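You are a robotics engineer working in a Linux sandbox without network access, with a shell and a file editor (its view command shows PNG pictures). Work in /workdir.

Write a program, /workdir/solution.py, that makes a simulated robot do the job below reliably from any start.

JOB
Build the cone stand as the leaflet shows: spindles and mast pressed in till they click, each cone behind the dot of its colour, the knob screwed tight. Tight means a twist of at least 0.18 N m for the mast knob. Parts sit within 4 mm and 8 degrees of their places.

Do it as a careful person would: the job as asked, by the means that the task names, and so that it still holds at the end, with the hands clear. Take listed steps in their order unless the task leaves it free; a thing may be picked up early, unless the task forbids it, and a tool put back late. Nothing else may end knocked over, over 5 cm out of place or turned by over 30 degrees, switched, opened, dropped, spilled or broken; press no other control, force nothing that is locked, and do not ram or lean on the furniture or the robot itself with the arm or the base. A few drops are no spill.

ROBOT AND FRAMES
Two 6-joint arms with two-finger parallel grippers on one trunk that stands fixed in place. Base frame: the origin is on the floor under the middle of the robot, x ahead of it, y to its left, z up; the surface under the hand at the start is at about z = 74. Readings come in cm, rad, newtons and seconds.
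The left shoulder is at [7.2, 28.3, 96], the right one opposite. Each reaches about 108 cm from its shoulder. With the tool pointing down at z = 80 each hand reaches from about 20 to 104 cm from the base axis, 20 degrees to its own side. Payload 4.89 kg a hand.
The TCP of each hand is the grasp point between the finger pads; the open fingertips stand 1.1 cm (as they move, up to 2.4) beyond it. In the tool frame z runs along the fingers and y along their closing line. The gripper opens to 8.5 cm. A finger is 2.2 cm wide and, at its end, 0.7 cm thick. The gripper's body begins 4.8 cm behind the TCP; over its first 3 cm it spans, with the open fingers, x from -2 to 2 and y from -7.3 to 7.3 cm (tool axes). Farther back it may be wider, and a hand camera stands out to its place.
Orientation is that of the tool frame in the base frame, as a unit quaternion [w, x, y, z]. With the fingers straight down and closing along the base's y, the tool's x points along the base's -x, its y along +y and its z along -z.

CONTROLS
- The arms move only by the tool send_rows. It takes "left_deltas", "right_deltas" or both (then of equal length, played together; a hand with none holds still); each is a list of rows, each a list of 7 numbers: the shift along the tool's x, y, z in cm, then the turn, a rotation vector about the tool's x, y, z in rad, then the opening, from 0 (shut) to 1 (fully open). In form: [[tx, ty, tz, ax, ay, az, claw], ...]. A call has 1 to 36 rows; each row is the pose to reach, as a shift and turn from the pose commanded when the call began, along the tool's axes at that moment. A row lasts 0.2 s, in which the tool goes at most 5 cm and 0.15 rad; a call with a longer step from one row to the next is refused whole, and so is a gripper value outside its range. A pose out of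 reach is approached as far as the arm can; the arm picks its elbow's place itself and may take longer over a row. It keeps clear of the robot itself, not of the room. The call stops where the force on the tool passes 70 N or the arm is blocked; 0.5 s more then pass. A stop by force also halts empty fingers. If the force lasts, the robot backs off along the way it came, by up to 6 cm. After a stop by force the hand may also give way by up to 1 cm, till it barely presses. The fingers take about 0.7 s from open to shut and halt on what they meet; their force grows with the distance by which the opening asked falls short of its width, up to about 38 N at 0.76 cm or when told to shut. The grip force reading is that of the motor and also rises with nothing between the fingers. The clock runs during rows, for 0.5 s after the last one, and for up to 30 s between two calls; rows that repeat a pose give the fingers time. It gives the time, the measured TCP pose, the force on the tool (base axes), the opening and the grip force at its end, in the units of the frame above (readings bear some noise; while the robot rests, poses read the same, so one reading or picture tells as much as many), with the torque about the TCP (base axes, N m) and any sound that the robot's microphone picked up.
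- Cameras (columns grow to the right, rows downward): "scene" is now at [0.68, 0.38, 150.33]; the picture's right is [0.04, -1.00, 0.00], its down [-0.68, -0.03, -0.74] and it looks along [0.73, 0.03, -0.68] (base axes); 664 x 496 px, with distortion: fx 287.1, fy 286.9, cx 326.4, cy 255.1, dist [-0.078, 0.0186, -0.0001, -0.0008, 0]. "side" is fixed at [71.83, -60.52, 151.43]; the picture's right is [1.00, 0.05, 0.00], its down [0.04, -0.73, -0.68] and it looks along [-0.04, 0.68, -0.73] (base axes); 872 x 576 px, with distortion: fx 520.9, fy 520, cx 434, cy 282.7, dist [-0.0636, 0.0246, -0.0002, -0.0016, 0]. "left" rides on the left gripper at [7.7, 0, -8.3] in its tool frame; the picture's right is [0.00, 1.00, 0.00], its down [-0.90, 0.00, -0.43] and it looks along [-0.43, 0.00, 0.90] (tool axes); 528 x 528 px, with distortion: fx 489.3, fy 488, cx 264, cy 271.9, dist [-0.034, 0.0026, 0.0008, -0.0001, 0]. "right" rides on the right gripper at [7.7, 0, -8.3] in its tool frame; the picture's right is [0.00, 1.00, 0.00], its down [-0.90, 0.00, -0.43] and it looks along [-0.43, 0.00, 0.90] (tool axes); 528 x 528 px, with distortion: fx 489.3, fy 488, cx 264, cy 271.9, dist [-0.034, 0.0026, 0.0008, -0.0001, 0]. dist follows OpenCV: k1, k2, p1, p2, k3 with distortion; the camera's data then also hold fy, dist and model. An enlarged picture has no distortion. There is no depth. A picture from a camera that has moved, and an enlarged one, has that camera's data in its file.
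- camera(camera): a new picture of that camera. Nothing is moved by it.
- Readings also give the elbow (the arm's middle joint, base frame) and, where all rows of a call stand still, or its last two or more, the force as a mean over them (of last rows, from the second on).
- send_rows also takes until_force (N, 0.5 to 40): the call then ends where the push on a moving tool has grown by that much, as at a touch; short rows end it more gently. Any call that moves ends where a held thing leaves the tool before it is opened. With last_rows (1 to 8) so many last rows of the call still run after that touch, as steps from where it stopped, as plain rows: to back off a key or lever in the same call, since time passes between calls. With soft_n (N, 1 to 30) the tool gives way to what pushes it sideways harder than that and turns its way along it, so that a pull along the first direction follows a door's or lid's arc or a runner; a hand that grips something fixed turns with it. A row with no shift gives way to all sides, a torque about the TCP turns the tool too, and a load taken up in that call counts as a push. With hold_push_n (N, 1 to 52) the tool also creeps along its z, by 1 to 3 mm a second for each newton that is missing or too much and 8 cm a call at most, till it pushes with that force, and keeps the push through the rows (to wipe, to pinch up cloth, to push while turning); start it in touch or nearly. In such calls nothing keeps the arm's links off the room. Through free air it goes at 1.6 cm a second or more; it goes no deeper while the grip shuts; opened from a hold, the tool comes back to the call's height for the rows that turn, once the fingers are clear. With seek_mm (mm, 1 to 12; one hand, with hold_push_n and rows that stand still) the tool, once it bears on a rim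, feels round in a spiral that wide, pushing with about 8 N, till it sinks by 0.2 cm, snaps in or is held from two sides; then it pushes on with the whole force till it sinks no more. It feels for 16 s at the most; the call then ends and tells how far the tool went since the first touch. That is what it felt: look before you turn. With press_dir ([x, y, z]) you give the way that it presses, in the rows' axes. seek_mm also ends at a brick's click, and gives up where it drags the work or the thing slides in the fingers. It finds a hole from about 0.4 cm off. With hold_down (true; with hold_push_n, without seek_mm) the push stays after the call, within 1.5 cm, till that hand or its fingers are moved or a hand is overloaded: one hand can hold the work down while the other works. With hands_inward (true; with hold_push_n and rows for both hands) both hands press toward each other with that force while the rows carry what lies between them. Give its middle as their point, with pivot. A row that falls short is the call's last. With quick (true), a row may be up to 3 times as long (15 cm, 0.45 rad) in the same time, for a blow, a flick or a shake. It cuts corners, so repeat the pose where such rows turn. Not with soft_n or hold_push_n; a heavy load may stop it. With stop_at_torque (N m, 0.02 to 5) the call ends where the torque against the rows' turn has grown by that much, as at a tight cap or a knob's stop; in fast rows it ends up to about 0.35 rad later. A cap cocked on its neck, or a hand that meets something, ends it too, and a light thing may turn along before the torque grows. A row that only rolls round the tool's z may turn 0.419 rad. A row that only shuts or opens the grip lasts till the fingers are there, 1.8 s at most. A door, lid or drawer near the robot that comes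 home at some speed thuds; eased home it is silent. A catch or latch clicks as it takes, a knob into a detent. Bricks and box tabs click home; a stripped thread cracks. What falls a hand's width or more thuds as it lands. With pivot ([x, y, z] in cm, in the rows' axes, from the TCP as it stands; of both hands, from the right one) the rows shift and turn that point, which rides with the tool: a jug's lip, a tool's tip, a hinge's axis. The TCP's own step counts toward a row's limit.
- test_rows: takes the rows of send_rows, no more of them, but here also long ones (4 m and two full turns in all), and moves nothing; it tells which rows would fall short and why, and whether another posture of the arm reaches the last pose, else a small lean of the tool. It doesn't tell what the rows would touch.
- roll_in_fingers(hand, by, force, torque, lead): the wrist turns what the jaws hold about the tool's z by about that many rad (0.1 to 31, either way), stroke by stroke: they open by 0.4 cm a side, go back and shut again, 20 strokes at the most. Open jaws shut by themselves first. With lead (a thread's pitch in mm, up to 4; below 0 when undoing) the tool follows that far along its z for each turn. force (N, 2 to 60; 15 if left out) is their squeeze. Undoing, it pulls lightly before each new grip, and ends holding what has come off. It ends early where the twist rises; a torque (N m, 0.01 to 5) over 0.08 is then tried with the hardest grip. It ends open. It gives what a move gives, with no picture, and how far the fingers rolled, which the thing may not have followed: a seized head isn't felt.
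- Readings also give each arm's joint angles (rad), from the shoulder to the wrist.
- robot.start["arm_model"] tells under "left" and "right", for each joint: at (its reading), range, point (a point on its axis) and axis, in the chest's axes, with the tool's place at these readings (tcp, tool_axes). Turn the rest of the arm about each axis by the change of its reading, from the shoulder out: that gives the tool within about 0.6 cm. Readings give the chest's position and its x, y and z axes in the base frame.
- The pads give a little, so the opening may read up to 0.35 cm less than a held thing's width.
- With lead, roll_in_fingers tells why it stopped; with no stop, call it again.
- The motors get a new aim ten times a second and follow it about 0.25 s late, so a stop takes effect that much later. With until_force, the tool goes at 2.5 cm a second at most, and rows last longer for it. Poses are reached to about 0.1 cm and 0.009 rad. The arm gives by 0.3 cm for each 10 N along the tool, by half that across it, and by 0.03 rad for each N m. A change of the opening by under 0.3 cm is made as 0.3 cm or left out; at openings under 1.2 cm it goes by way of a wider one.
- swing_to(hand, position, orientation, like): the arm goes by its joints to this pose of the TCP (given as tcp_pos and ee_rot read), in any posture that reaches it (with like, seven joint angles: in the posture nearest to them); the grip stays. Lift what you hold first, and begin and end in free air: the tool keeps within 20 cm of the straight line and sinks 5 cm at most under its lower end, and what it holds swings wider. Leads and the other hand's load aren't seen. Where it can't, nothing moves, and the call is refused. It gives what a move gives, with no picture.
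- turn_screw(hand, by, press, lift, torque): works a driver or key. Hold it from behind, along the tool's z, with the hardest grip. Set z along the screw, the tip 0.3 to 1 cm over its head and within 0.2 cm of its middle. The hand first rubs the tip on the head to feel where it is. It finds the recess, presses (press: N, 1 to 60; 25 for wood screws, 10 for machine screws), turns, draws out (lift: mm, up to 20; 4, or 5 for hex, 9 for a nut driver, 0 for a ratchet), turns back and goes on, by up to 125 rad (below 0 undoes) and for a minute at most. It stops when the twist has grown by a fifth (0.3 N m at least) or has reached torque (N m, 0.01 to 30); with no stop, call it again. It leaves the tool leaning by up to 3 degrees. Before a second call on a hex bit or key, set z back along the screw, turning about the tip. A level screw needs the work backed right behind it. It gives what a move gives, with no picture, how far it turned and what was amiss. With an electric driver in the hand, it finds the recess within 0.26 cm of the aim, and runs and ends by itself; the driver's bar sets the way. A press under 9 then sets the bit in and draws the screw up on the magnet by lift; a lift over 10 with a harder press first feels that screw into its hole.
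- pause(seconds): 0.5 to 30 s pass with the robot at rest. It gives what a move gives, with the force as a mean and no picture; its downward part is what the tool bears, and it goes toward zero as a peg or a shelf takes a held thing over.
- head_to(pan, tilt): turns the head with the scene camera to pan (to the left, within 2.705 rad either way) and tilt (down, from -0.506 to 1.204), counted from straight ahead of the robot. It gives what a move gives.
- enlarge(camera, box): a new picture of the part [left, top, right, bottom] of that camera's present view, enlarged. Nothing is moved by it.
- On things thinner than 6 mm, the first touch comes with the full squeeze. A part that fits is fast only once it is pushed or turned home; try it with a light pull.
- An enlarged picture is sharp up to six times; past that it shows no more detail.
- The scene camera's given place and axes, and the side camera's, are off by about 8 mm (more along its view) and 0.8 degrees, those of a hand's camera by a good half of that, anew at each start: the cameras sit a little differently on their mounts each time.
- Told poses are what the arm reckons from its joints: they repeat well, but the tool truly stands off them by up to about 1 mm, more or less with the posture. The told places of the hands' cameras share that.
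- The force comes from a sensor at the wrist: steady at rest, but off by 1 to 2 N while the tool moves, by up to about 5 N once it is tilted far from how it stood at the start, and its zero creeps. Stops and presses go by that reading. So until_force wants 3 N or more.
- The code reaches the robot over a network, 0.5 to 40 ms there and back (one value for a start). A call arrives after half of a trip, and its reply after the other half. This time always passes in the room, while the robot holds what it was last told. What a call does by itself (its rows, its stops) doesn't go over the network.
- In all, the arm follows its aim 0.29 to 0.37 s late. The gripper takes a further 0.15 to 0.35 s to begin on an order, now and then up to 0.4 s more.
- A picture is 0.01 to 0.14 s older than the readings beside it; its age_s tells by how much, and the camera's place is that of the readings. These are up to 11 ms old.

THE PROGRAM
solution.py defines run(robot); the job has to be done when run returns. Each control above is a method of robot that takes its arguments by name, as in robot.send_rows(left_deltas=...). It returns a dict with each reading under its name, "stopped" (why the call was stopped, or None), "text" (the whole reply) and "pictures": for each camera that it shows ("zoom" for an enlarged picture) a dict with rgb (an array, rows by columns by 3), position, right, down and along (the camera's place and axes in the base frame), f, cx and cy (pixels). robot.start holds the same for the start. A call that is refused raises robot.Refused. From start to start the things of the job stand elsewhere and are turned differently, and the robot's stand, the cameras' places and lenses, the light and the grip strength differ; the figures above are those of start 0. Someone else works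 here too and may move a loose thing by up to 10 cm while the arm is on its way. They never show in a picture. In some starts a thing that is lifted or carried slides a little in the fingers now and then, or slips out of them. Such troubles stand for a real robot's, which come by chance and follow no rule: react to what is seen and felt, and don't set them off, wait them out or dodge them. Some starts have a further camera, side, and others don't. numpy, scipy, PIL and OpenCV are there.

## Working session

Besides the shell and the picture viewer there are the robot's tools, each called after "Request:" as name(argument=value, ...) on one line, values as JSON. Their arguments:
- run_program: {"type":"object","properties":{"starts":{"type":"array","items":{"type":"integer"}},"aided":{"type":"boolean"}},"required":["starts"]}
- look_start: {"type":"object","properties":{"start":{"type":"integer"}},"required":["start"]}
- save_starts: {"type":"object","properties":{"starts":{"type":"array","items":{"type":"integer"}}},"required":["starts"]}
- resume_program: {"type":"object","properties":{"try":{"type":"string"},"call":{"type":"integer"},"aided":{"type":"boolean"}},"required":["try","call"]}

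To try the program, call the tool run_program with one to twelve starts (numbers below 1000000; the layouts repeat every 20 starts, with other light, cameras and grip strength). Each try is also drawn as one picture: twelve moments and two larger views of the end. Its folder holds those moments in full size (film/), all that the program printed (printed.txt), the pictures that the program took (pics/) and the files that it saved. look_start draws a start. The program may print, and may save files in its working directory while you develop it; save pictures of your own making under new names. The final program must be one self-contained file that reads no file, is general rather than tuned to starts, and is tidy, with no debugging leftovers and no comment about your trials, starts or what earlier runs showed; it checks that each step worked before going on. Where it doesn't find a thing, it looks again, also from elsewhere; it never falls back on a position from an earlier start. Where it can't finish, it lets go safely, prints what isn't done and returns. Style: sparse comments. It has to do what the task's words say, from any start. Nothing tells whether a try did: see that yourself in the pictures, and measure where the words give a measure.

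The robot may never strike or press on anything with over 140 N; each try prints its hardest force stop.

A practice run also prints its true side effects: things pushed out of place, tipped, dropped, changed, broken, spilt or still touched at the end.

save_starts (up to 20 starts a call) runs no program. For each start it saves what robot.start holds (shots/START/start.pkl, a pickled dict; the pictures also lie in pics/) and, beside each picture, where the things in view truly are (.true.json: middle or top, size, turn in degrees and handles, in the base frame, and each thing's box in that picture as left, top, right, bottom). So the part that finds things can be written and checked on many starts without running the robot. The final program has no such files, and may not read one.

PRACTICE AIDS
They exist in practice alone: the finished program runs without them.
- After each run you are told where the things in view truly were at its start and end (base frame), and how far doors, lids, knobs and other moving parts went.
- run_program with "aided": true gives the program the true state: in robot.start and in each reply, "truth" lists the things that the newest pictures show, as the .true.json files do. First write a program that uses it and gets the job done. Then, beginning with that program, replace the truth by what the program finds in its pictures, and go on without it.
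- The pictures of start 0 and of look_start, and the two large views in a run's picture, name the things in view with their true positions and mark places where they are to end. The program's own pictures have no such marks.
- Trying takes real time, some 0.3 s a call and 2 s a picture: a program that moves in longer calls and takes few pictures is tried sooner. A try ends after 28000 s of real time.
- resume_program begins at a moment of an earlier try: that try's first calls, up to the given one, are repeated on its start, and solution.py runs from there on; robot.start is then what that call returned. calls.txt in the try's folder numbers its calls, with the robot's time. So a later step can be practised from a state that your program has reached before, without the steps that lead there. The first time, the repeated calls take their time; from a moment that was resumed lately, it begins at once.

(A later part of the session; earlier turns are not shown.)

```bash
cd /workdir; ls; wc -l src/*.py; cat src/a_geometry.py src/b_shapes.py
```

```text
cal
dev.py
devtail.py
ed.py
lg
lib0.py
lib1.py
mk.py
mont.py
pics
runs
shots
solution.py
src
src_old
start0
t_blk.py
t_cal.py
t_calf.py
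t_close.py
t_col.py
t_dims.py
t_drop.py
t_find.py
t_fp.py
t_hand.py
t_ly.py
t_map.py
t_mast.py
t_mast2.py
t_pad.py
t_plan.py
t_search.py
t_why.py
t_x.py
v
x_pad.py
x_pop.py
  103 src/a_geometry.py
  278 src/b_shapes.py
  222 src/c_vision.py
  172 src/d_hand.py
  130 src/e_table.py
  162 src/f_scene.py
  472 src/g_builder.py
 1539 total
"""Builds the cone stand as its leaflet shows. Lengths are in cm, angles in rad."""
import contextlib
import functools
import itertools
import re

import cv2
import numpy as np
from scipy import ndimage
from scipy.optimize import least_squares
from scipy.spatial.transform import Rotation

UP = np.array([0., 0., 1.])
FLAT = np.array([1., 1., 0.])
DOWN = np.diag([-1., 1., -1.])


class Trouble(Exception):
    """A step went wrong and may be tried again."""


class BaseMoved(Trouble):
    pass


class GiveUp(Trouble):
    pass


def turn(vector):
    return Rotation.from_rotvec(vector).as_matrix()


def rotvec(matrix):
    return Rotation.from_matrix(matrix).as_rotvec()


def spin(angle):
    return turn([0, 0, angle])


def pitch(angle):
    return turn([0, angle, 0])


def norm(vectors):
    return np.linalg.norm(vectors, axis=-1)


def unit(vectors):
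    return vectors / (norm(vectors)[..., None] + 1e-12)


def wrap(angle):
    return (angle + np.pi) % (2 * np.pi) - np.pi


def swing(start, end):
    """The shortest rotation vector between two directions."""
    axis = np.cross(start, end)
    return unit(axis) * np.arctan2(norm(axis), start @ end)


def angle_between(first, second):
    return np.arccos(np.clip(first @ second, -1, 1))


def first(items):
    return items[0]


class Pose:
    def __init__(self, p=(0, 0, 0), R=np.eye(3)):
        self.p, self.R = np.array(p, float), R

    def __matmul__(self, other):
        return Pose(self.place(other.p), self.R @ other.R)

    @property
    def axis(self):
        return self.R[:, 2]

    def inverse(self):
        return Pose(-self.p @ self.R, self.R.T)

    def place(self, points):
        return np.asarray(points) @ self.R.T + self.p

    def local(self, points):
        return (points - self.p) @ self.R

    def shifted(self, shift):
        return Pose(self.p + shift, self.R)

    def raised(self, height):
        return self.shifted(height * UP)

    def at_height(self, z):
        return self.raised(z - self.p[2])


def turns(count):
    return [Pose(R=spin(2 * np.pi * k / count)) for k in range(count)]


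# Shapes. Each part's origin is the middle of its foot, with z along its axis.

def circle(radius, z, count):
    angle = (np.arange(count) + 0.5) * 2 * np.pi / count
    return np.c_[radius * np.cos(angle), radius * np.sin(angle), np.full(count, z)]


def line(start, end, spacing):
    count = int(np.clip(norm(end - start) / spacing, 3, 20))
    share = (np.arange(count) + 0.5) / count
    return start + share[:, None] * (end - start), np.tile(unit(end - start), (count, 1))


class Drum:
    """An upright frustum; with no height, a circle drawn on a face."""

    def __init__(self, low, high, radius, top_radius=None, at=(0, 0), rims=(0, 1)):
        self.z, self.r, self.at = (low, high), (radius, top_radius or radius), np.r_[at, 0.]
        self.solid = high > low
        self.rims = rims if self.solid else (0,)

    def gap(self, points):
        z = points[..., 2]
        out = np.hypot(points[..., 0] - self.at[0], points[..., 1] - self.at[1])
        return np.maximum(out - np.interp(z, self.z, self.r), np.maximum(self.z[0] - z, z - self.z[1]))

    def edges(self, eye):
        for k in self.rims:
            rim = circle(self.r[k], self.z[k], int(16 + 10 * self.r[k]))
            yield rim + self.at, unit(np.cross(UP, rim))
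        x, y, z = eye - self.at
        if self.z[1] - self.z[0] > 0.5:
            slope = np.diff(self.r)[0] / np.diff(self.z)[0]
            cosine = (self.r[0] + slope * (z - self.z[0])) / max(np.hypot(x, y), 1e-6)
            for side in (-1, 1) if abs(cosine) < 1 else ():
                out = spin(np.arctan2(y, x) + side * np.arccos(cosine))[:, 0]
                yield line(*(self.at + r * out + h * UP for h, r in zip(self.z, self.r)), 0.3)

    def skin(self, spacing):
        rings = [(r, self.z[1]) for r in np.arange(0, self.r[1], spacing)]
        rings += np.linspace(*zip(self.r, self.z), int(np.diff(self.z)[0] / spacing) + 2).tolist()
        return np.vstack([circle(r, z, int(7 * r / spacing) + 1) for r, z in rings]) + self.at

    def probes(self, margin):
        heights = np.interp([0.2, 0.5, 0.8], [0, 1], self.z)
        radii = np.interp(heights, self.z, self.r)
        radii = radii + margin if margin else radii * 0.6
        return np.vstack([circle(r, z, 6) for r, z in zip(radii, heights)]) + self.at


class Block:
    """An upright box; with no height, a rectangle drawn on a face."""

    def __init__(self, low, high, length, width=None, at=(0, 0), buried=False):
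        self.half = np.array([length, width or length, high - low]) / 2
        self.middle = np.r_[at, (low + high) / 2]
        self.solid, self.buried = high > low, buried

    def gap(self, points):
        out = np.abs(points - self.middle) - self.half
        return np.maximum(np.maximum(out[..., 0], out[..., 1]), out[..., 2])

    def edges(self, eye):
        corners = np.unique(list(itertools.product(*zip(-self.half, self.half))), axis=0)
        for start, end in itertools.combinations(corners, 2):
            if np.count_nonzero(start - end) == 1 and norm(start - end) > 0.5 and not (self.buried and end[2] < 0):
                yield line(self.middle + start, self.middle + end, 0.35)

    def skin(self, spacing):
        axes = [np.linspace(-h, h, int(2 * h / spacing) + 2) for h in self.half]
        points = np.stack(np.meshgrid(*axes), -1).reshape(-1, 3) + self.middle
        return points[self.gap(points) > -1e-6]

    def probes(self, margin):
        shares = np.array([s for s in itertools.product((-1, -0.4, 0.4, 1), (-1, 1), (-0.4, 0.6))])
        shares[:, 1] *= 1 if margin else np.sign(shares[:, 0] ** 2 - 0.5) * 0.3 + 0.7
        shares = shares if self.half[0] >= self.half[1] else shares[:, [1, 0, 2]]
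        return self.middle + shares * (self.half + FLAT * (margin or -0.3 * np.sqrt(self.half.min())))


class Shape:
    """A union of drums and blocks; the first is the body that has the colour."""

    def __init__(self, *pieces, colour=None, spacing=0.3):
        self.pieces, self.colour = pieces, colour
        self.solids = [piece for piece in pieces if piece.solid]
        self.skin = np.vstack([piece.skin(spacing) for piece in self.solids])
        self.bounds = self.skin.min(0), self.skin.max(0)
        self.middle = np.mean(self.bounds, 0)
        self.radius = norm(self.skin - self.middle).max() + 0.1

    def edges(self, eye):
        return [np.vstack(column) for column in zip(*(e for piece in self.pieces for e in piece.edges(eye)))]

    def contains(self, points, margin):
        inside = np.ones(points.shape[:-1], bool)
        for k in range(3):
            inside &= np.abs(points[..., k] - self.middle[k]) < self.bounds[1][k] - self.middle[k] + margin
        inside[inside] = np.min([piece.gap(points[inside]) for piece in self.solids], 0) < margin
        return inside


class Group:
    """Shapes fixed to one another."""

    def __init__(self, members):
        self.members = members
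        skin = np.vstack([pose.place(shape.skin) for shape, pose in members])
        self.middle = (skin.min(0) + skin.max(0)) / 2
        self.radius = norm(skin - self.middle).max()

    def edges(self, eye):
        found = [(pose, *shape.edges(pose.local(eye))) for shape, pose in self.members]
        return np.vstack([pose.place(p) for pose, p, _ in found]), np.vstack([t @ pose.R.T for pose, _, t in found])

    def contains(self, points, margin):
        return np.any([shape.contains(pose.local(points), margin) for shape, pose in self.members], 0)


class Squeezed:
    """A soft shape, scaled along its axes."""

    def __init__(self, shape, scale):
        self.shape, self.scale, self.middle, self.radius = shape, np.array(scale), shape.middle, shape.radius

    def edges(self, eye):
        return [vectors * self.scale for vectors in self.shape.edges(eye / self.scale)]

    def contains(self, points, margin):
        return self.shape.contains(points / self.scale, margin)


FULL_OPENING = 8.5
PALM = Shape(Block(-8, -5.3, 4, 14.6), Drum(-16, -8, 4.2), Block(-11.8, -7.7, 17, 4, at=(2.4, 0)), spacing=0.9)
TOP_TILTS = np.arange(-3, 4) * 0.15
ALL_TILTS = np.arange(-19, 21) * np.pi / 20


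def fingertip(width):
    """How far the fingertips stand beyond the TCP."""
    return 1.1 + 0.91 * (np.sqrt(5.715 ** 2 - (width / 2 - 0.45) ** 2) - 4.27)


@functools.lru_cache(maxsize=64)
def fingers(width, opening):
    """The room that the fingers take on their way between two openings."""
    tip, sweep, pieces = fingertip(width), (opening - width) / 2, []
    for side in -1, 1:
        for low, high, breadth, thickness in ((tip - 0.6, tip, 2.2, 0.7), (tip - 4, tip - 0.6, 2.2, 1.45),
                                              (-4.8, tip - 3.9, 3.6, 3.1)):
            pieces.append(Block(low, high, breadth, thickness + sweep, at=(0, side * (width + sweep + thickness) / 2)))
    return Shape(*pieces, spacing=0.5)


class Grip:
    """The tool's pose in a part's frame that puts a point of the part at some depth between the fingers."""

    def __init__(self, point, R, width, depth, room):
        self.point, self.width, self.depth = point, width, depth
        self.opening = min(width + room, FULL_OPENING)
        self.pose = Pose(point - R[:, 2] * (fingertip(width) - depth), R)

    def fits(self, width):
        return abs(width - self.width) < 0.35 + 0.08 * min(self.width, 4)


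class Kind:
    """A kind of part. Heights count from its foot.

    bands: the heights at which it can be gripped, the usual one first, each with its width there
    depth, play: how far behind the fingertips that height lies, and how much higher it may be held
    entry: how far above its seat it meets what it goes onto or into
    sides: in how many turns about its axis it is alike
    rests: the tilts of its axis at which it can lie when it has fallen
    held: its shape as it shows in the hand
    pusher: the opening with which the fingertips bear on its top"""

    def __init__(self, name, shape, bands, depth, play, entry, sides=24, rests=(), held=None, pusher=0., squeeze=0.,
                 clicks=False):
        self.name, self.shape, self.held, self.length = name, shape, held or shape, shape.bounds[1][2]
        self.bands, self.width, self.depth, self.play, self.entry = bands, bands[0][1], depth, play, entry
        self.sides, self.alike, self.rests = sides, turns(sides), rests
        self.pusher, self.squeeze, self.clicks = pusher, squeeze, clicks

    def resting(self, tilt):
        """Its pose on the origin at this tilt."""
        skin = self.shape.skin @ pitch(tilt).T
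        return Pose(-(pitch(tilt) @ self.shape.middle) * FLAT - skin[:, 2].min() * UP, pitch(tilt))

    def stances(self, z, tilt):
        """The poses that look different in which it rests at height z with this tilt."""
        headings = turns(int(14 * self.shape.radius) + 8)
        if abs(np.sin(tilt)) < 0.01:
            headings = {1: headings, 4: turns(12)[:3]}.get(self.sides, turns(1))
        return [heading.raised(z) @ self.resting(tilt) for heading in headings]

    def approaches(self, tilts):
        return [turned.R @ DOWN @ pitch(tilt) for turned in turns(2 if self.sides == 1 else 1) for tilt in tilts]

    def grips(self, upright):
        """Grips from above, or for a fallen part from any side and, if it is round and short, by its two ends."""
        bands, tilts = (self.bands[:1], TOP_TILTS) if upright else (self.bands, ALL_TILTS)
        grips = [Grip(height * UP, R, width, self.depth, room)
                 for (height, width), R, room in itertools.product(bands, self.approaches(tilts), (1.7, 0.9))]
        if not upright and self.sides > 4 and self.rests and self.length < FULL_OPENING - 0.2:
            grips += [Grip(self.shape.middle + [0, aside, 0], pitch(np.pi / 2) @ spin(twist), self.length, 0.5, 1)
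                      for aside in (-0.9, -0.5, 0, 0.5, 0.9) for twist in (np.pi / 2, -np.pi / 2)]
        return [grip for grip in grips if not PALM.contains(grip.pose.local(self.shape.skin), 0.3).any()]

    def pushes(self):
        return [Grip(self.length * UP, R, self.pusher, 0, 0) for R in self.approaches(TOP_TILTS)]


PLATE, SOCKET_TOP, SHOULDER, CONE_TOP = 1.6, 5.6, 15.0, 10.7
HOLES = [(u, -1.4) for u in (-7.5, 0, 7.5)]
DOTS = [(u, -5.2) for u in (-7.5, 0, 7.5)]
SOCKET = (0, 3.9)
CONE_COLOURS = 'red', 'yellow', 'blue'

BASE = Shape(Block(0, PLATE, 23, 12), Block(PLATE, SOCKET_TOP, 3, at=SOCKET),
             Block(SOCKET_TOP, SOCKET_TOP, 1.45, at=SOCKET),
             *(Drum(PLATE, PLATE, 0.43, at=hole) for hole in HOLES),
             *(Drum(PLATE, PLATE, 0.55, at=dot) for dot in DOTS), colour='white')
BASE_MARKS = np.array([(*mark, PLATE) for mark in HOLES + DOTS] + [(*SOCKET, SOCKET_TOP)])

ROD = Drum(1.2, 7.75, 0.6, rims=(0,)), Drum(7.75, 8.2, 0.6, 0.42, rims=(1,))
SPINDLE = Kind('spindle', Shape(*ROD, Drum(0, 1.2, 0.4, rims=()), colour='white'),
               bands=[(6.7, 1.2), (4.6, 1.2), (2, 1.2)], depth=1, play=0.2, entry=1.2, rests=[np.pi / 2], clicks=True,
               held=Shape(*ROD, Drum(0.25, 1.2, 0.4, rims=(0,)), Drum(0, 0.25, 0.28, 0.4, rims=(0,))))
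FELT = Shape(Drum(0, 0.6, 2.8, 2.77), Drum(0.6, 0.6, 0.66), colour='black')
PAD = Kind('felt pad', FELT, bands=[(0.3, 5.4)], depth=0.45, play=0.35, entry=7, pusher=2.2, squeeze=5.25,
           held=Squeezed(FELT, [0.99, 0.955, 1]))
HOLDER = Kind('cone holder', Shape(Drum(0, 2.8, 1.55, 1.28, rims=(0,)), Drum(2.8, 3.1, 1.28, 1.15, rims=(1,)),
                                   Drum(3.1, 3.1, 0.655), Drum(0, 0, 0.655), colour='grey'),
              bands=[(1.5, 2.95)], depth=0.8, play=0.6, entry=6.4, rests=[1.667, np.pi], pusher=1.6)
CONES = {colour: Kind(f'{colour} cone',
                      Shape(Drum(0.35, 7.55, 2.6, 2.2, rims=(0,)), Drum(7.55, 7.85, 2.2, 2.05, rims=(1,)),
                            Drum(0, 0.35, 2.68, rims=(0,)), Drum(7.85, 8.5, 1.25, rims=(1,)), Drum(8.5, 8.5, 0.82),
                            colour=colour),
                      bands=[(6.6, 4.75), (4.3, 4.95), (2, 5.15)], depth=1, play=0.6, entry=6.4, rests=[1.635, np.pi])
         for colour in CONE_COLOURS}
TENON = Block(SHOULDER, 17.05, 0.98), Drum(17.05, 17.9, 0.28, rims=()), Drum(17.9, 18.1, 0.28, 0.21, rims=(1,))
MAST = Kind('mast', Shape(Block(0, SHOULDER, 1.38, buried=True), *TENON, colour='metal'),
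            bands=[(13.7, 1.4), (11, 1.4), (8.5, 1.4), (6, 1.4)], depth=1, play=0.2, entry=4, sides=4,
            rests=[np.pi / 2], held=Shape(Block(0, SHOULDER, 1.38), *TENON), clicks=True)
GUIDE = Kind('thread guide', Shape(Block(0, 1.1, 1.6, 18, at=(5.25, 0)), Block(0, 1.1, 3.3, 1.58, at=(2.8, 0)),
                                   Block(0, 2.2, 2.36), Block(2.2, 2.2, 1.06), Block(0, 0, 1.06), colour='teal'),
             bands=[(1.3, 2.4)], depth=0.9, play=0.6, entry=3.1, sides=1, rests=[np.pi / 2, 2.92], pusher=1.3)
KNOB = Kind('knob', Shape(Drum(0.45, 1.6, 1.39, 1.37), Drum(0, 0.45, 0.83, rims=(0,)), Drum(1.6, 1.6, 0.335),
                          Drum(0, 0, 0.335), colour='black'),
            bands=[(1.05, 2.7)], depth=0.5, play=0.4, entry=0.9, rests=[np.pi / 2, np.pi])
KIT = {**dict.fromkeys(CONES.values(), 1), MAST: 1, PAD: 3, SPINDLE: 3, HOLDER: 3, GUIDE: 1, KNOB: 1}
STANDS = {PAD: Shape(Drum(-0.8, 0, 1.6)), MAST: Shape(Block(0, 2.7, 3))}


class Part:
    def __init__(self, kind):
        self.kind, self.shape = kind, kind.shape
        self.pose, self.seat = None, None
        self.last_seen, self.hunts, self.tried_grips = None, 0, []

    def lose(self, near):
        self.pose, self.last_seen, self.hunts = None, near, 0

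    @property
    def middle(self):
        return self.pose.place(self.shape.middle)

    @property
    def upright(self):
        return self.pose.axis[2] > 0.9

    @property
    def span(self):
        heights = self.pose.place(self.shape.skin)[:, 2]
        return heights.min(), heights.max()
```

```bash
cd /workdir; cat src/c_vision.py src/d_hand.py
```

```text
# Vision

MOUNT = Pose([7.67, 0, -8.26], pitch(np.radians(-25.5)) @ spin(np.pi / 2))
SIGHT = np.r_[0.08, 0.16, 0.28, np.arange(0.45, 70, 0.35)]
PROFILE = np.arange(-14, 14.1, 0.5)
WIDE = 8, 4, 2, 1, 0.8

# Ranges of log(red / green), log(blue / green) and log(brightness), each less that of the mat.
COLOURS = {'mat': ((-0.17, -0.12, -2), (0.14, 0.1, 0.7)),
           'white': ((0.17, 0.03, -0.3), (0.43, 0.25, 3)),
           'grey': ((0.16, 0.06, -3), (0.43, 0.28, 0.6)),
           'black': ((0.18, 0.06, -3), (0.43, 0.28, 0.1)),
           'metal': ((0.12, -0.2, -3), (0.55, 0.25, 3)),
           'red': ((0.65, -0.15, -3), (3, 0.4, 3)),
           'yellow': ((0.2, -3, -3), (0.8, -0.25, 3)),
           'blue': ((-0.5, 0.35, -3), (0.25, 3, 3)),
           'teal': ((-3, 0.05, -3), (-0.15, 0.33, 3))}


def sample(image, pixels):
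    flat = pixels.reshape(-1, pixels.shape[-2], 2).astype(np.float32)
    values = cv2.remap(image, flat, None, cv2.INTER_LINEAR, borderMode=cv2.BORDER_REPLICATE)
    return values.reshape(pixels.shape[:-1] + image.shape[2:])


class View:
    """A hand camera's picture. The mount is the hand's, so a later calibration applies to it too."""

    def __init__(self, hand, picture):
        axes = np.array([picture['right'], picture['down'], picture['along']]).T
        self.hand, self.tool = hand, Pose(hand.pose.p, turn(rotvec(axes @ MOUNT.R.T)))
        self.fingers = fingers(hand.width, hand.width)
        self.focal = np.array([picture['f'], picture['fy']])
        self.centre = np.array([picture['cx'], picture['cy']])
        self.dist = picture['dist']
        self.rgb = cv2.GaussianBlur(picture['rgb'].astype(np.float32), (0, 0), 0.7)
        self.size = np.array(self.rgb.shape[1::-1])
        self.slopes = [cv2.Scharr(self.rgb, -1, *d, scale=1 / 32) for d in ((1, 0), (0, 1))]
        self.grain = max(1.5, 2 * np.median(norm(self.slopes[0])))
        logs = np.log(self.rgb + 12)
        self.tones = np.dstack([logs[..., 0] - logs[..., 1], logs[..., 2] - logs[..., 1], logs.mean(-1)])

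    def past_fingers(self):
        free = np.ones(self.rgb.shape[:2], np.float32)
        for piece in self.fingers.pieces:
            cv2.fillConvexPoly(free, cv2.convexHull(np.int32(self.project(self.tool.place(piece.skin(9))))), 0)
        return free

    def mask(self, colour):
        low, high = self.hand.mat_tone + np.array(COLOURS[colour])
        return cv2.inRange(self.tones, low, high).astype(np.float32) / 255

    def directions(self, blur):
        """Each pixel's edge direction, as the cosine and sine of twice its angle, faded where edges are weak."""
        gx, gy = self.slopes
        xx, yy, xy = (cv2.GaussianBlur((a * b).sum(-1), (0, 0), blur) for a, b in ((gx, gx), (gy, gy), (gx, gy)))
        return np.float32(np.dstack([xx - yy, 2 * xy]) / (xx + yy + 6 * self.grain ** 2)[..., None])

    @property
    def camera(self):
        return self.tool @ self.hand.mount

    def project(self, points, camera=None):
        q = (camera or self.camera).local(points)
        depth = np.maximum(q[..., 2], 0.1)
        x, y = np.clip(q[..., 0] / depth, -2, 2), np.clip(q[..., 1] / depth, -2, 2)
        k1, k2, p1, p2, _ = self.dist
        r = x * x + y * y
        gain = 1 + r * (k1 + k2 * r) + 2 * (p1 * y + p2 * x)
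        return np.stack([x * gain + p2 * r, y * gain + p1 * r], -1) * self.focal + self.centre

    def framed(self, pixels):
        inside = (pixels > 3) & (pixels < self.size - 4)
        return inside[..., 0] & inside[..., 1]

    def hidden(self, points, bodies, margin):
        sight = unit(self.camera.p - points)
        covered = np.zeros(len(points), bool)
        for shape, pose in bodies:
            offset = pose.place(shape.middle) - points
            along = (offset * sight).sum(1)
            near = norm(offset - np.maximum(along, 0)[:, None] * sight) < shape.radius + margin
            if near.any():
                steps = SIGHT[(SIGHT > along[near].min() - shape.radius) & (SIGHT < along[near].max() + shape.radius)]
                rays = pose.local(points[near])[:, None] + steps[:, None] * (sight[near] @ pose.R)[:, None]
                covered[near] |= shape.contains(rays, margin).any(1)
        return covered

    def outline(self, shape, pose, others=None):
        """The visible edge points, their normals in the picture, and the share that nothing else hides."""
        points, tangents = shape.edges(pose.local(self.camera.p))
        points, tangents = pose.place(points), tangents @ pose.R.T
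        own = ~self.hidden(points, [(shape, pose)], -0.02)
        points, tangents = points[own], tangents[own]
        pixels = self.project(points)
        along = (self.project(points + 0.01 * tangents) - pixels) * 100
        keep = self.framed(pixels) & (norm(along) > 2)
        if others is not None:
            keep[keep] = ~self.hidden(points[keep], [(self.fingers, self.tool), *others], 0.08)
        return points[keep], unit(along[keep])[:, ::-1] * [1, -1], keep.mean()

    def peaks(self, pixels, normals):
        """Places and strengths of the picture's edges along each normal."""
        places = pixels[:, None] + PROFILE[:, None] * normals[:, None]
        gx, gy = (sample(slope, places) for slope in self.slopes)
        nx, ny = normals.T[..., None, None]
        across, along = norm(gx * nx + gy * ny), norm(gy * nx - gx * ny)
        before, value, after = across[:, :-4], across[:, 2:-2], across[:, 4:]
        is_peak = (value >= across[:, 1:-3]) & (value > across[:, 3:-1]) & (value > before) & (value > after)
        offset = PROFILE[2:-2] + 0.5 * (after - before) / np.maximum(2 * value - before - after, 1e-3) * is_peak
        strength = value ** 2 / (value ** 2 + self.grain ** 2 + 4 * along[:, 2:-2] ** 2)
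        return offset, is_peak * strength ** 2 * (value / (value.max(1, keepdims=True) + 1e-3)) ** 0.25


class Sighting:
    """A pose, with how well its edges match in the two views that suit it best: all, and in the worst direction."""

    def __init__(self, pose, matches=()):
        self.pose, self.views = pose, len(matches)
        self.match, self.worst = np.mean(sorted(matches)[-2:], 0) if matches else (0, 0)


def by_direction(normals):
    """How much each edge point counts toward each of eight directions in the picture."""
    return (normals @ circle(1, 0, 16)[:8, :2].T) ** 4 + 1e-4


def fit(shape, guess, views, slack, others=(), frame=np.eye(3), pivot=None, widths=(4, 2, 1, 0.8), seen=0.2):
    """Moves the shape till its edges lie on those of the pictures that show at least the share seen of them.

    slack is the expected error of the guess: shifts along, then turns about, the axes of frame."""
    slack = np.array(slack, float)
    pivot = guess.place(shape.middle) if pivot is None else pivot
    state = np.zeros(6)

    def posed(change):
        shift, twist = (change * slack).reshape(2, 3) @ frame.T
        return Pose(pivot + shift, turn(twist)) @ guess.shifted(-pivot)

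    for width in widths:
        pose, nudged, rows = posed(state), [posed(state + d) for d in np.eye(6) * 0.01], {}
        for view in views:
            points, normals, share = view.outline(shape, pose, others)
            if len(points) >= 12 and share >= seen:
                pixels, local = view.project(points), pose.local(points)
                moved = view.project(np.array([other.place(local) for other in nudged]))
                rows[view] = normals, ((moved - pixels) * normals).sum(-1).T * 100, *view.peaks(pixels, normals)
        if not rows:
            return Sighting(guess)
        views = list(rows)
        normals, slopes, offsets, strengths = (np.vstack(column) for column in zip(*rows.values()))
        step = np.zeros(6)
        for _ in range(6):
            pull = strengths * np.exp(-0.5 * ((offsets - (slopes @ step)[:, None]) / width) ** 2)
            total = pull.sum(1) + 1e-9
            weighted = slopes.T * total / (total + 0.15) / max(width, 1.5) ** 2
            target = (pull * offsets).sum(1) / total
            step = np.linalg.solve(weighted @ slopes + np.eye(6), weighted @ target - state)
        state = state + step
    facing = by_direction(normals)
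    cuts = np.cumsum([len(row[0]) for row in rows.values()])[:-1]
    return Sighting(posed(state), [(match.mean(), (match @ weights / weights.sum(0)).min())
                                   for match, weights in zip(np.split(pull.max(1), cuts), np.split(facing, cuts))])


def square_grid(half, step):
    ticks = np.arange(-int(half / step), int(half / step) + 1) * step
    return np.stack(np.meshgrid(ticks, ticks, 0), -1).reshape(-1, 3)


def search(shape, view, stances, centre, radius, count=6):
    """The poses that look most like the shape: one of the stances, its body shifted to within radius of centre."""
    coarse = 2.5 if shape is BASE else 1
    mask = view.mask(shape.colour) * view.past_fingers()
    colour, directions = cv2.GaussianBlur(mask, (0, 0), 1), view.directions(coarse)
    core, halo = (shape.pieces[0].probes(margin) for margin in (0, 0.9))
    stances = [stance.shifted(-stance.place(core.mean(0)) * FLAT) for stance in stances]

    tile = min(radius, 2)
    tiles = square_grid(radius + tile - 0.01, 2 * tile) + centre * FLAT
    middles = tiles + stances[0].place(core.mean(0))
    pixels, scales = view.project(middles), view.focal[0] / norm(middles - view.camera.p)
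    to_colour = sample(cv2.distanceTransform(np.uint8(mask == 0), cv2.DIST_L2, 3), pixels) / scales
    tiles = tiles[(np.abs(pixels / view.size - 0.5) < 0.55).all(1) & (to_colour < 4)]
    spots = tiles[:, None, None] + square_grid(tile, min(0.5 * coarse, 1))[:, None]
    promising = []
    for stance in stances if len(tiles) else ():
        inside, outside = (sample(colour, view.project(spots + stance.place(p))).mean(-1) for p in (core, halo))
        ranks = np.where(inside > 0.45, inside - 0.45 * outside, 0).max(1)
        promising += [(rank, stance.shifted(shift)) for rank, shift in zip(ranks, tiles) if rank > 0]

    hits = []
    for _, pose in sorted(promising, key=lambda item: -item[0])[:150 if shape is BASE else 500]:
        points, normals, share = view.outline(shape, pose)
        if len(points) < 20 or share < 0.4:
            continue
        every = len(points) // 80 + 1
        points, normals = np.vstack([points[::every], pose.place(core)]), normals[::every]
        (nx, ny), weights = normals.T, by_direction(normals)
        shifts = square_grid(tile, max(0.07, 1.5 * coarse * norm(points.mean(0) - view.camera.p) / view.focal[0]))
        pixels = view.project(points)
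        slopes = np.array([view.project(points + axis) - pixels for axis in np.eye(3)]).reshape(3, -1)
        pixels = pixels + (shifts @ slopes).reshape(len(shifts), -1, 2)
        edges = sample(directions, pixels[:, :len(nx)]).reshape(len(shifts), -1)
        agreement = edges * np.c_[nx * nx - ny * ny, 2 * nx * ny].ravel() @ np.repeat(weights / weights.sum(0), 2, 0)
        score = (agreement.mean(1) + agreement.min(1)) / 2 * share * sample(colour, pixels[:, len(nx):]).mean(1)
        hits.append((score.max(), pose.shifted(shifts[score.argmax()])))

    best = []
    for score, pose in sorted(hits, key=lambda item: -item[0]):
        rivals = sum(norm(pose.place(shape.middle) - other.place(shape.middle)) < 1.5 for other in best)
        if score > 0.08 and len(best) < count and rivals < (1 if len(stances) == 1 else 3):
            best.append(pose)
    return best


def tint(shape, pose, view):
    """The share of the shape's body that has its colour."""
    pixels = view.project(pose.place(shape.pieces[0].probes(0)))
    return sample(view.mask(shape.colour), pixels).mean()


# The arms

ROLL_LIMIT = 2.8
LINK_SKIN = 6.5 * np.vstack([-UP, circle(0.7, -0.7, 6), circle(1, 0, 8)])


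class Hand:
    def __init__(self, robot, side):
        self.robot, self.side, self.reply = robot, side, robot.start
        self.opening = min(self.width, FULL_OPENING)
        self.mount, self.mat_tone = MOUNT, None
        self.load, self.grip, self.hold = None, None, None
        self.sounds = []

        model = robot.start['arm_model'][side]
        joints, tcp = (np.array(model[key]) + robot.start['chest position'] for key in ('point', 'tcp'))
        across = np.array(model['axis'][1]) * np.sign(model['axis'][1][1])
        axis = np.array(model['tool_axes'])[:, 2]
        self.shoulder = joints[0]
        self.links = norm(np.cross(joints[[3, 4]] - joints[[1, 3]], across))
        self.wrist_aside = (joints[5] - joints[0]) @ across
        self.wrist_ahead = (tcp - joints[5]) @ unit(np.cross(axis, across))
        self.tool_length = (tcp - joints[5]) @ axis
        self.home = Pose([42, 50 * np.sign(self.shoulder[1]), self.shoulder[2] + 13], DOWN)

    def read(self, name):
        return np.array(self.reply[f'{self.side}_{name}'], float)

    @property
    def pose(self):
        return Pose(self.read('tcp_pos'), Rotation.from_quat(np.roll(self.read('ee_rot'), -1)).as_matrix())

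    @property
    def width(self):
        return float(self.read('gripper_width'))

    @property
    def clicked(self):
        return self.sounds[-1:] in (['snap'], ['click'])

    def carried(self, tool):
        return [(self.load.shape, tool @ self.hold)] if self.load else []

    def joints(self, pose):
        """The wrist's three joints for a tool pose, from the tool back, and the arm's heading."""
        wrist = pose.p - self.tool_length * pose.axis
        x, y, _ = wrist - self.shoulder
        heading = np.arctan2(y, x) - np.arcsin(self.wrist_aside / max(np.hypot(x, y), 15))
        across = np.array([-np.sin(heading), np.cos(heading), 0])
        knuckle = wrist - self.wrist_ahead * unit(np.cross(pose.axis, across))
        return wrist, knuckle, knuckle - self.wrist_aside * across, heading

    def spare_reach(self, pose):
        return self.links.sum() - norm(self.joints(pose)[2] - self.shoulder)

    def roll(self, pose):
        wrist, knuckle = self.joints(pose)[:2]
        x, y, _ = (knuckle - wrist) @ pose.R
        return np.arctan2(y, x)

    def within_reach(self, pose, spare=0.5):
        while (lack := spare - self.spare_reach(pose)) > 0:
            pose = pose.shifted(-(lack + 0.05) * unit((pose.p - self.shoulder) * FLAT))
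        return pose

    def body(self, pose, jaws):
        """Points on the fingers, the gripper, the wrist and the forearm."""
        wrist, knuckle, end, _ = self.joints(pose)
        reach, (upper, fore) = end - self.shoulder, self.links
        along = min((upper ** 2 - fore ** 2) / (2 * norm(reach)) + norm(reach) / 2, upper)
        upward = unit(UP - unit(reach) * unit(reach)[2])
        elbow = self.shoulder + along * unit(reach) + np.sqrt(upper ** 2 - along ** 2) * upward
        chain = [(wrist + 5 * pose.axis, wrist, 2), (wrist, knuckle, 4), (knuckle, end, 5), (end, elbow, 12)]
        links = (np.vstack([np.linspace(*link) for link in chain])[:, None] + LINK_SKIN).reshape(-1, 3)
        return np.vstack([pose.place(jaws.skin), pose.place(PALM.skin), links])

    def path(self, start, end):
        """Poses a row apart. The tool turns the way that keeps the wrist within its range."""
        ends = []
        for pose in start, end:
            lean = swing(-UP, pose.axis)
            level, heading = turn(-lean) @ pose.R @ DOWN, self.joints(pose)[3]
            ends.append(np.r_[pose.p, lean, heading + wrap(np.arctan2(level[1, 0], level[0, 0]) - heading)])
        change = ends[1] - ends[0]
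        count = int(max(norm(change[:3]) / 3.5, (norm(change[3:6]) + abs(change[6])) / 0.135)) + 1
        states = np.linspace(*ends, count + 1)[1:]
        return [self.within_reach(Pose(s[:3], turn(s[3:6]) @ spin(s[6]) @ DOWN)) for s in states]

    def send(self, steps, **options):
        """Plays steps, each a shift and a rotation vector in the tool's axes. Tells whether the call was stopped."""
        rows = np.c_[np.array(steps, float), np.full(len(steps), self.opening / FULL_OPENING)]
        try:
            self.reply = self.robot.send_rows(**{f'{self.side}_deltas': rows.tolist()}, **options)
        except self.robot.Refused as refusal:
            raise Trouble(f'a move was refused: {refusal}') from refusal
        for text in self.reply['text'].splitlines():
            if text.startswith('heard'):
                self.sounds += re.findall('snap|click|pop|crack', text)
        return self.reply['stopped'] is not None

    def follow(self, poses, **options):
        back = self.pose.inverse()
        steps = [back @ pose for pose in poses]
        return self.send([np.r_[step.p, rotvec(step.R)] for step in steps], **options)

    def go(self, goal):
        for _ in range(5):
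            poses = self.path(self.pose, goal)
            if self.follow(poses[:21] + poses[:21][-1:] * 2):
                raise Trouble(f'the {self.side} hand was stopped: {self.reply["stopped"]}')
            if len(poses) <= 21 and norm(self.pose.p - poses[-1].p) < 0.6:
                return
        raise Trouble(f'the {self.side} hand does not get where it should')

    def settle(self, goal, point=(0, 0, 0), within=0.08):
        """Goes to goal and corrects till the given point of the tool is where it should be."""
        for _ in range(3):
            error = goal.place(point) - self.pose.place(point)
            if norm(rotvec(goal.R @ self.pose.R.T)) > 0.011 or norm(error) > 1:
                self.go(goal)
            elif norm(error * [1, 1, 0.3]) > within:
                self.follow([self.pose.shifted(error)] * 3)
        if norm((goal.place(point) - self.pose.place(point)) * FLAT) > 0.4:
            raise Trouble(f'the {self.side} hand does not reach its aim')

    def rise(self, z):
        if self.pose.p[2] < z - 0.7:
            self.go(self.pose.at_height(z))

    def lower(self, z, force=5, gently=0.6):
        """Sinks straight to z, slowly over the last stretch, or till it touches. Gives how far it fell short."""
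        for _ in range(3):
            pose = self.pose
            drop = pose.p[2] - z
            if drop <= 0:
                break
            fast = max(drop - gently, 0)
            depths = np.r_[np.linspace(0, fast, int(np.ceil(fast / 2)) + 1)[1:],
                           np.linspace(fast, drop, int(np.ceil((drop - fast) / 0.15)) + 1)[1:], drop]
            self.follow([pose.raised(-depth) for depth in depths], until_force=force)
            if 'left the tool' not in (self.reply['stopped'] or '') or self.read('wrist_force')[2] > force / 2:
                break
        return self.pose.p[2] - z

    def press(self, force, rows=8, way=-UP, **options):
        self.send(np.zeros((rows, 6)), hold_push_n=force, press_dir=(way @ self.pose.R).tolist(), **options)

    def is_fast(self):
        """Pulls lightly, and tells whether the held part stays where it is."""
        z = self.pose.p[2]
        self.press(3.5, rows=5, way=UP)
        return self.pose.p[2] - z < 0.7

    def roll_by(self, angle, **options):
        angles = np.linspace(0, angle, int(abs(angle) / 0.41) + 2)
        self.send([(0, 0, 0, 0, 0, a) for a in [*angles[1:], angle]], **options)

    def set_opening(self, opening):
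        if opening != self.opening:
            self.opening = opening
            for _ in range(3):
                if not self.send(np.zeros((1, 6))):
                    break

    def look(self):
        view = View(self, self.robot.camera(camera=self.side)['pictures'][self.side])
        green = (view.tones[..., 0] < -0.1) & (view.tones[..., 1] < 0.1)
        if self.mat_tone is None and green.any():
            self.mat_tone = np.median(view.tones[green], 0)
        return view
```

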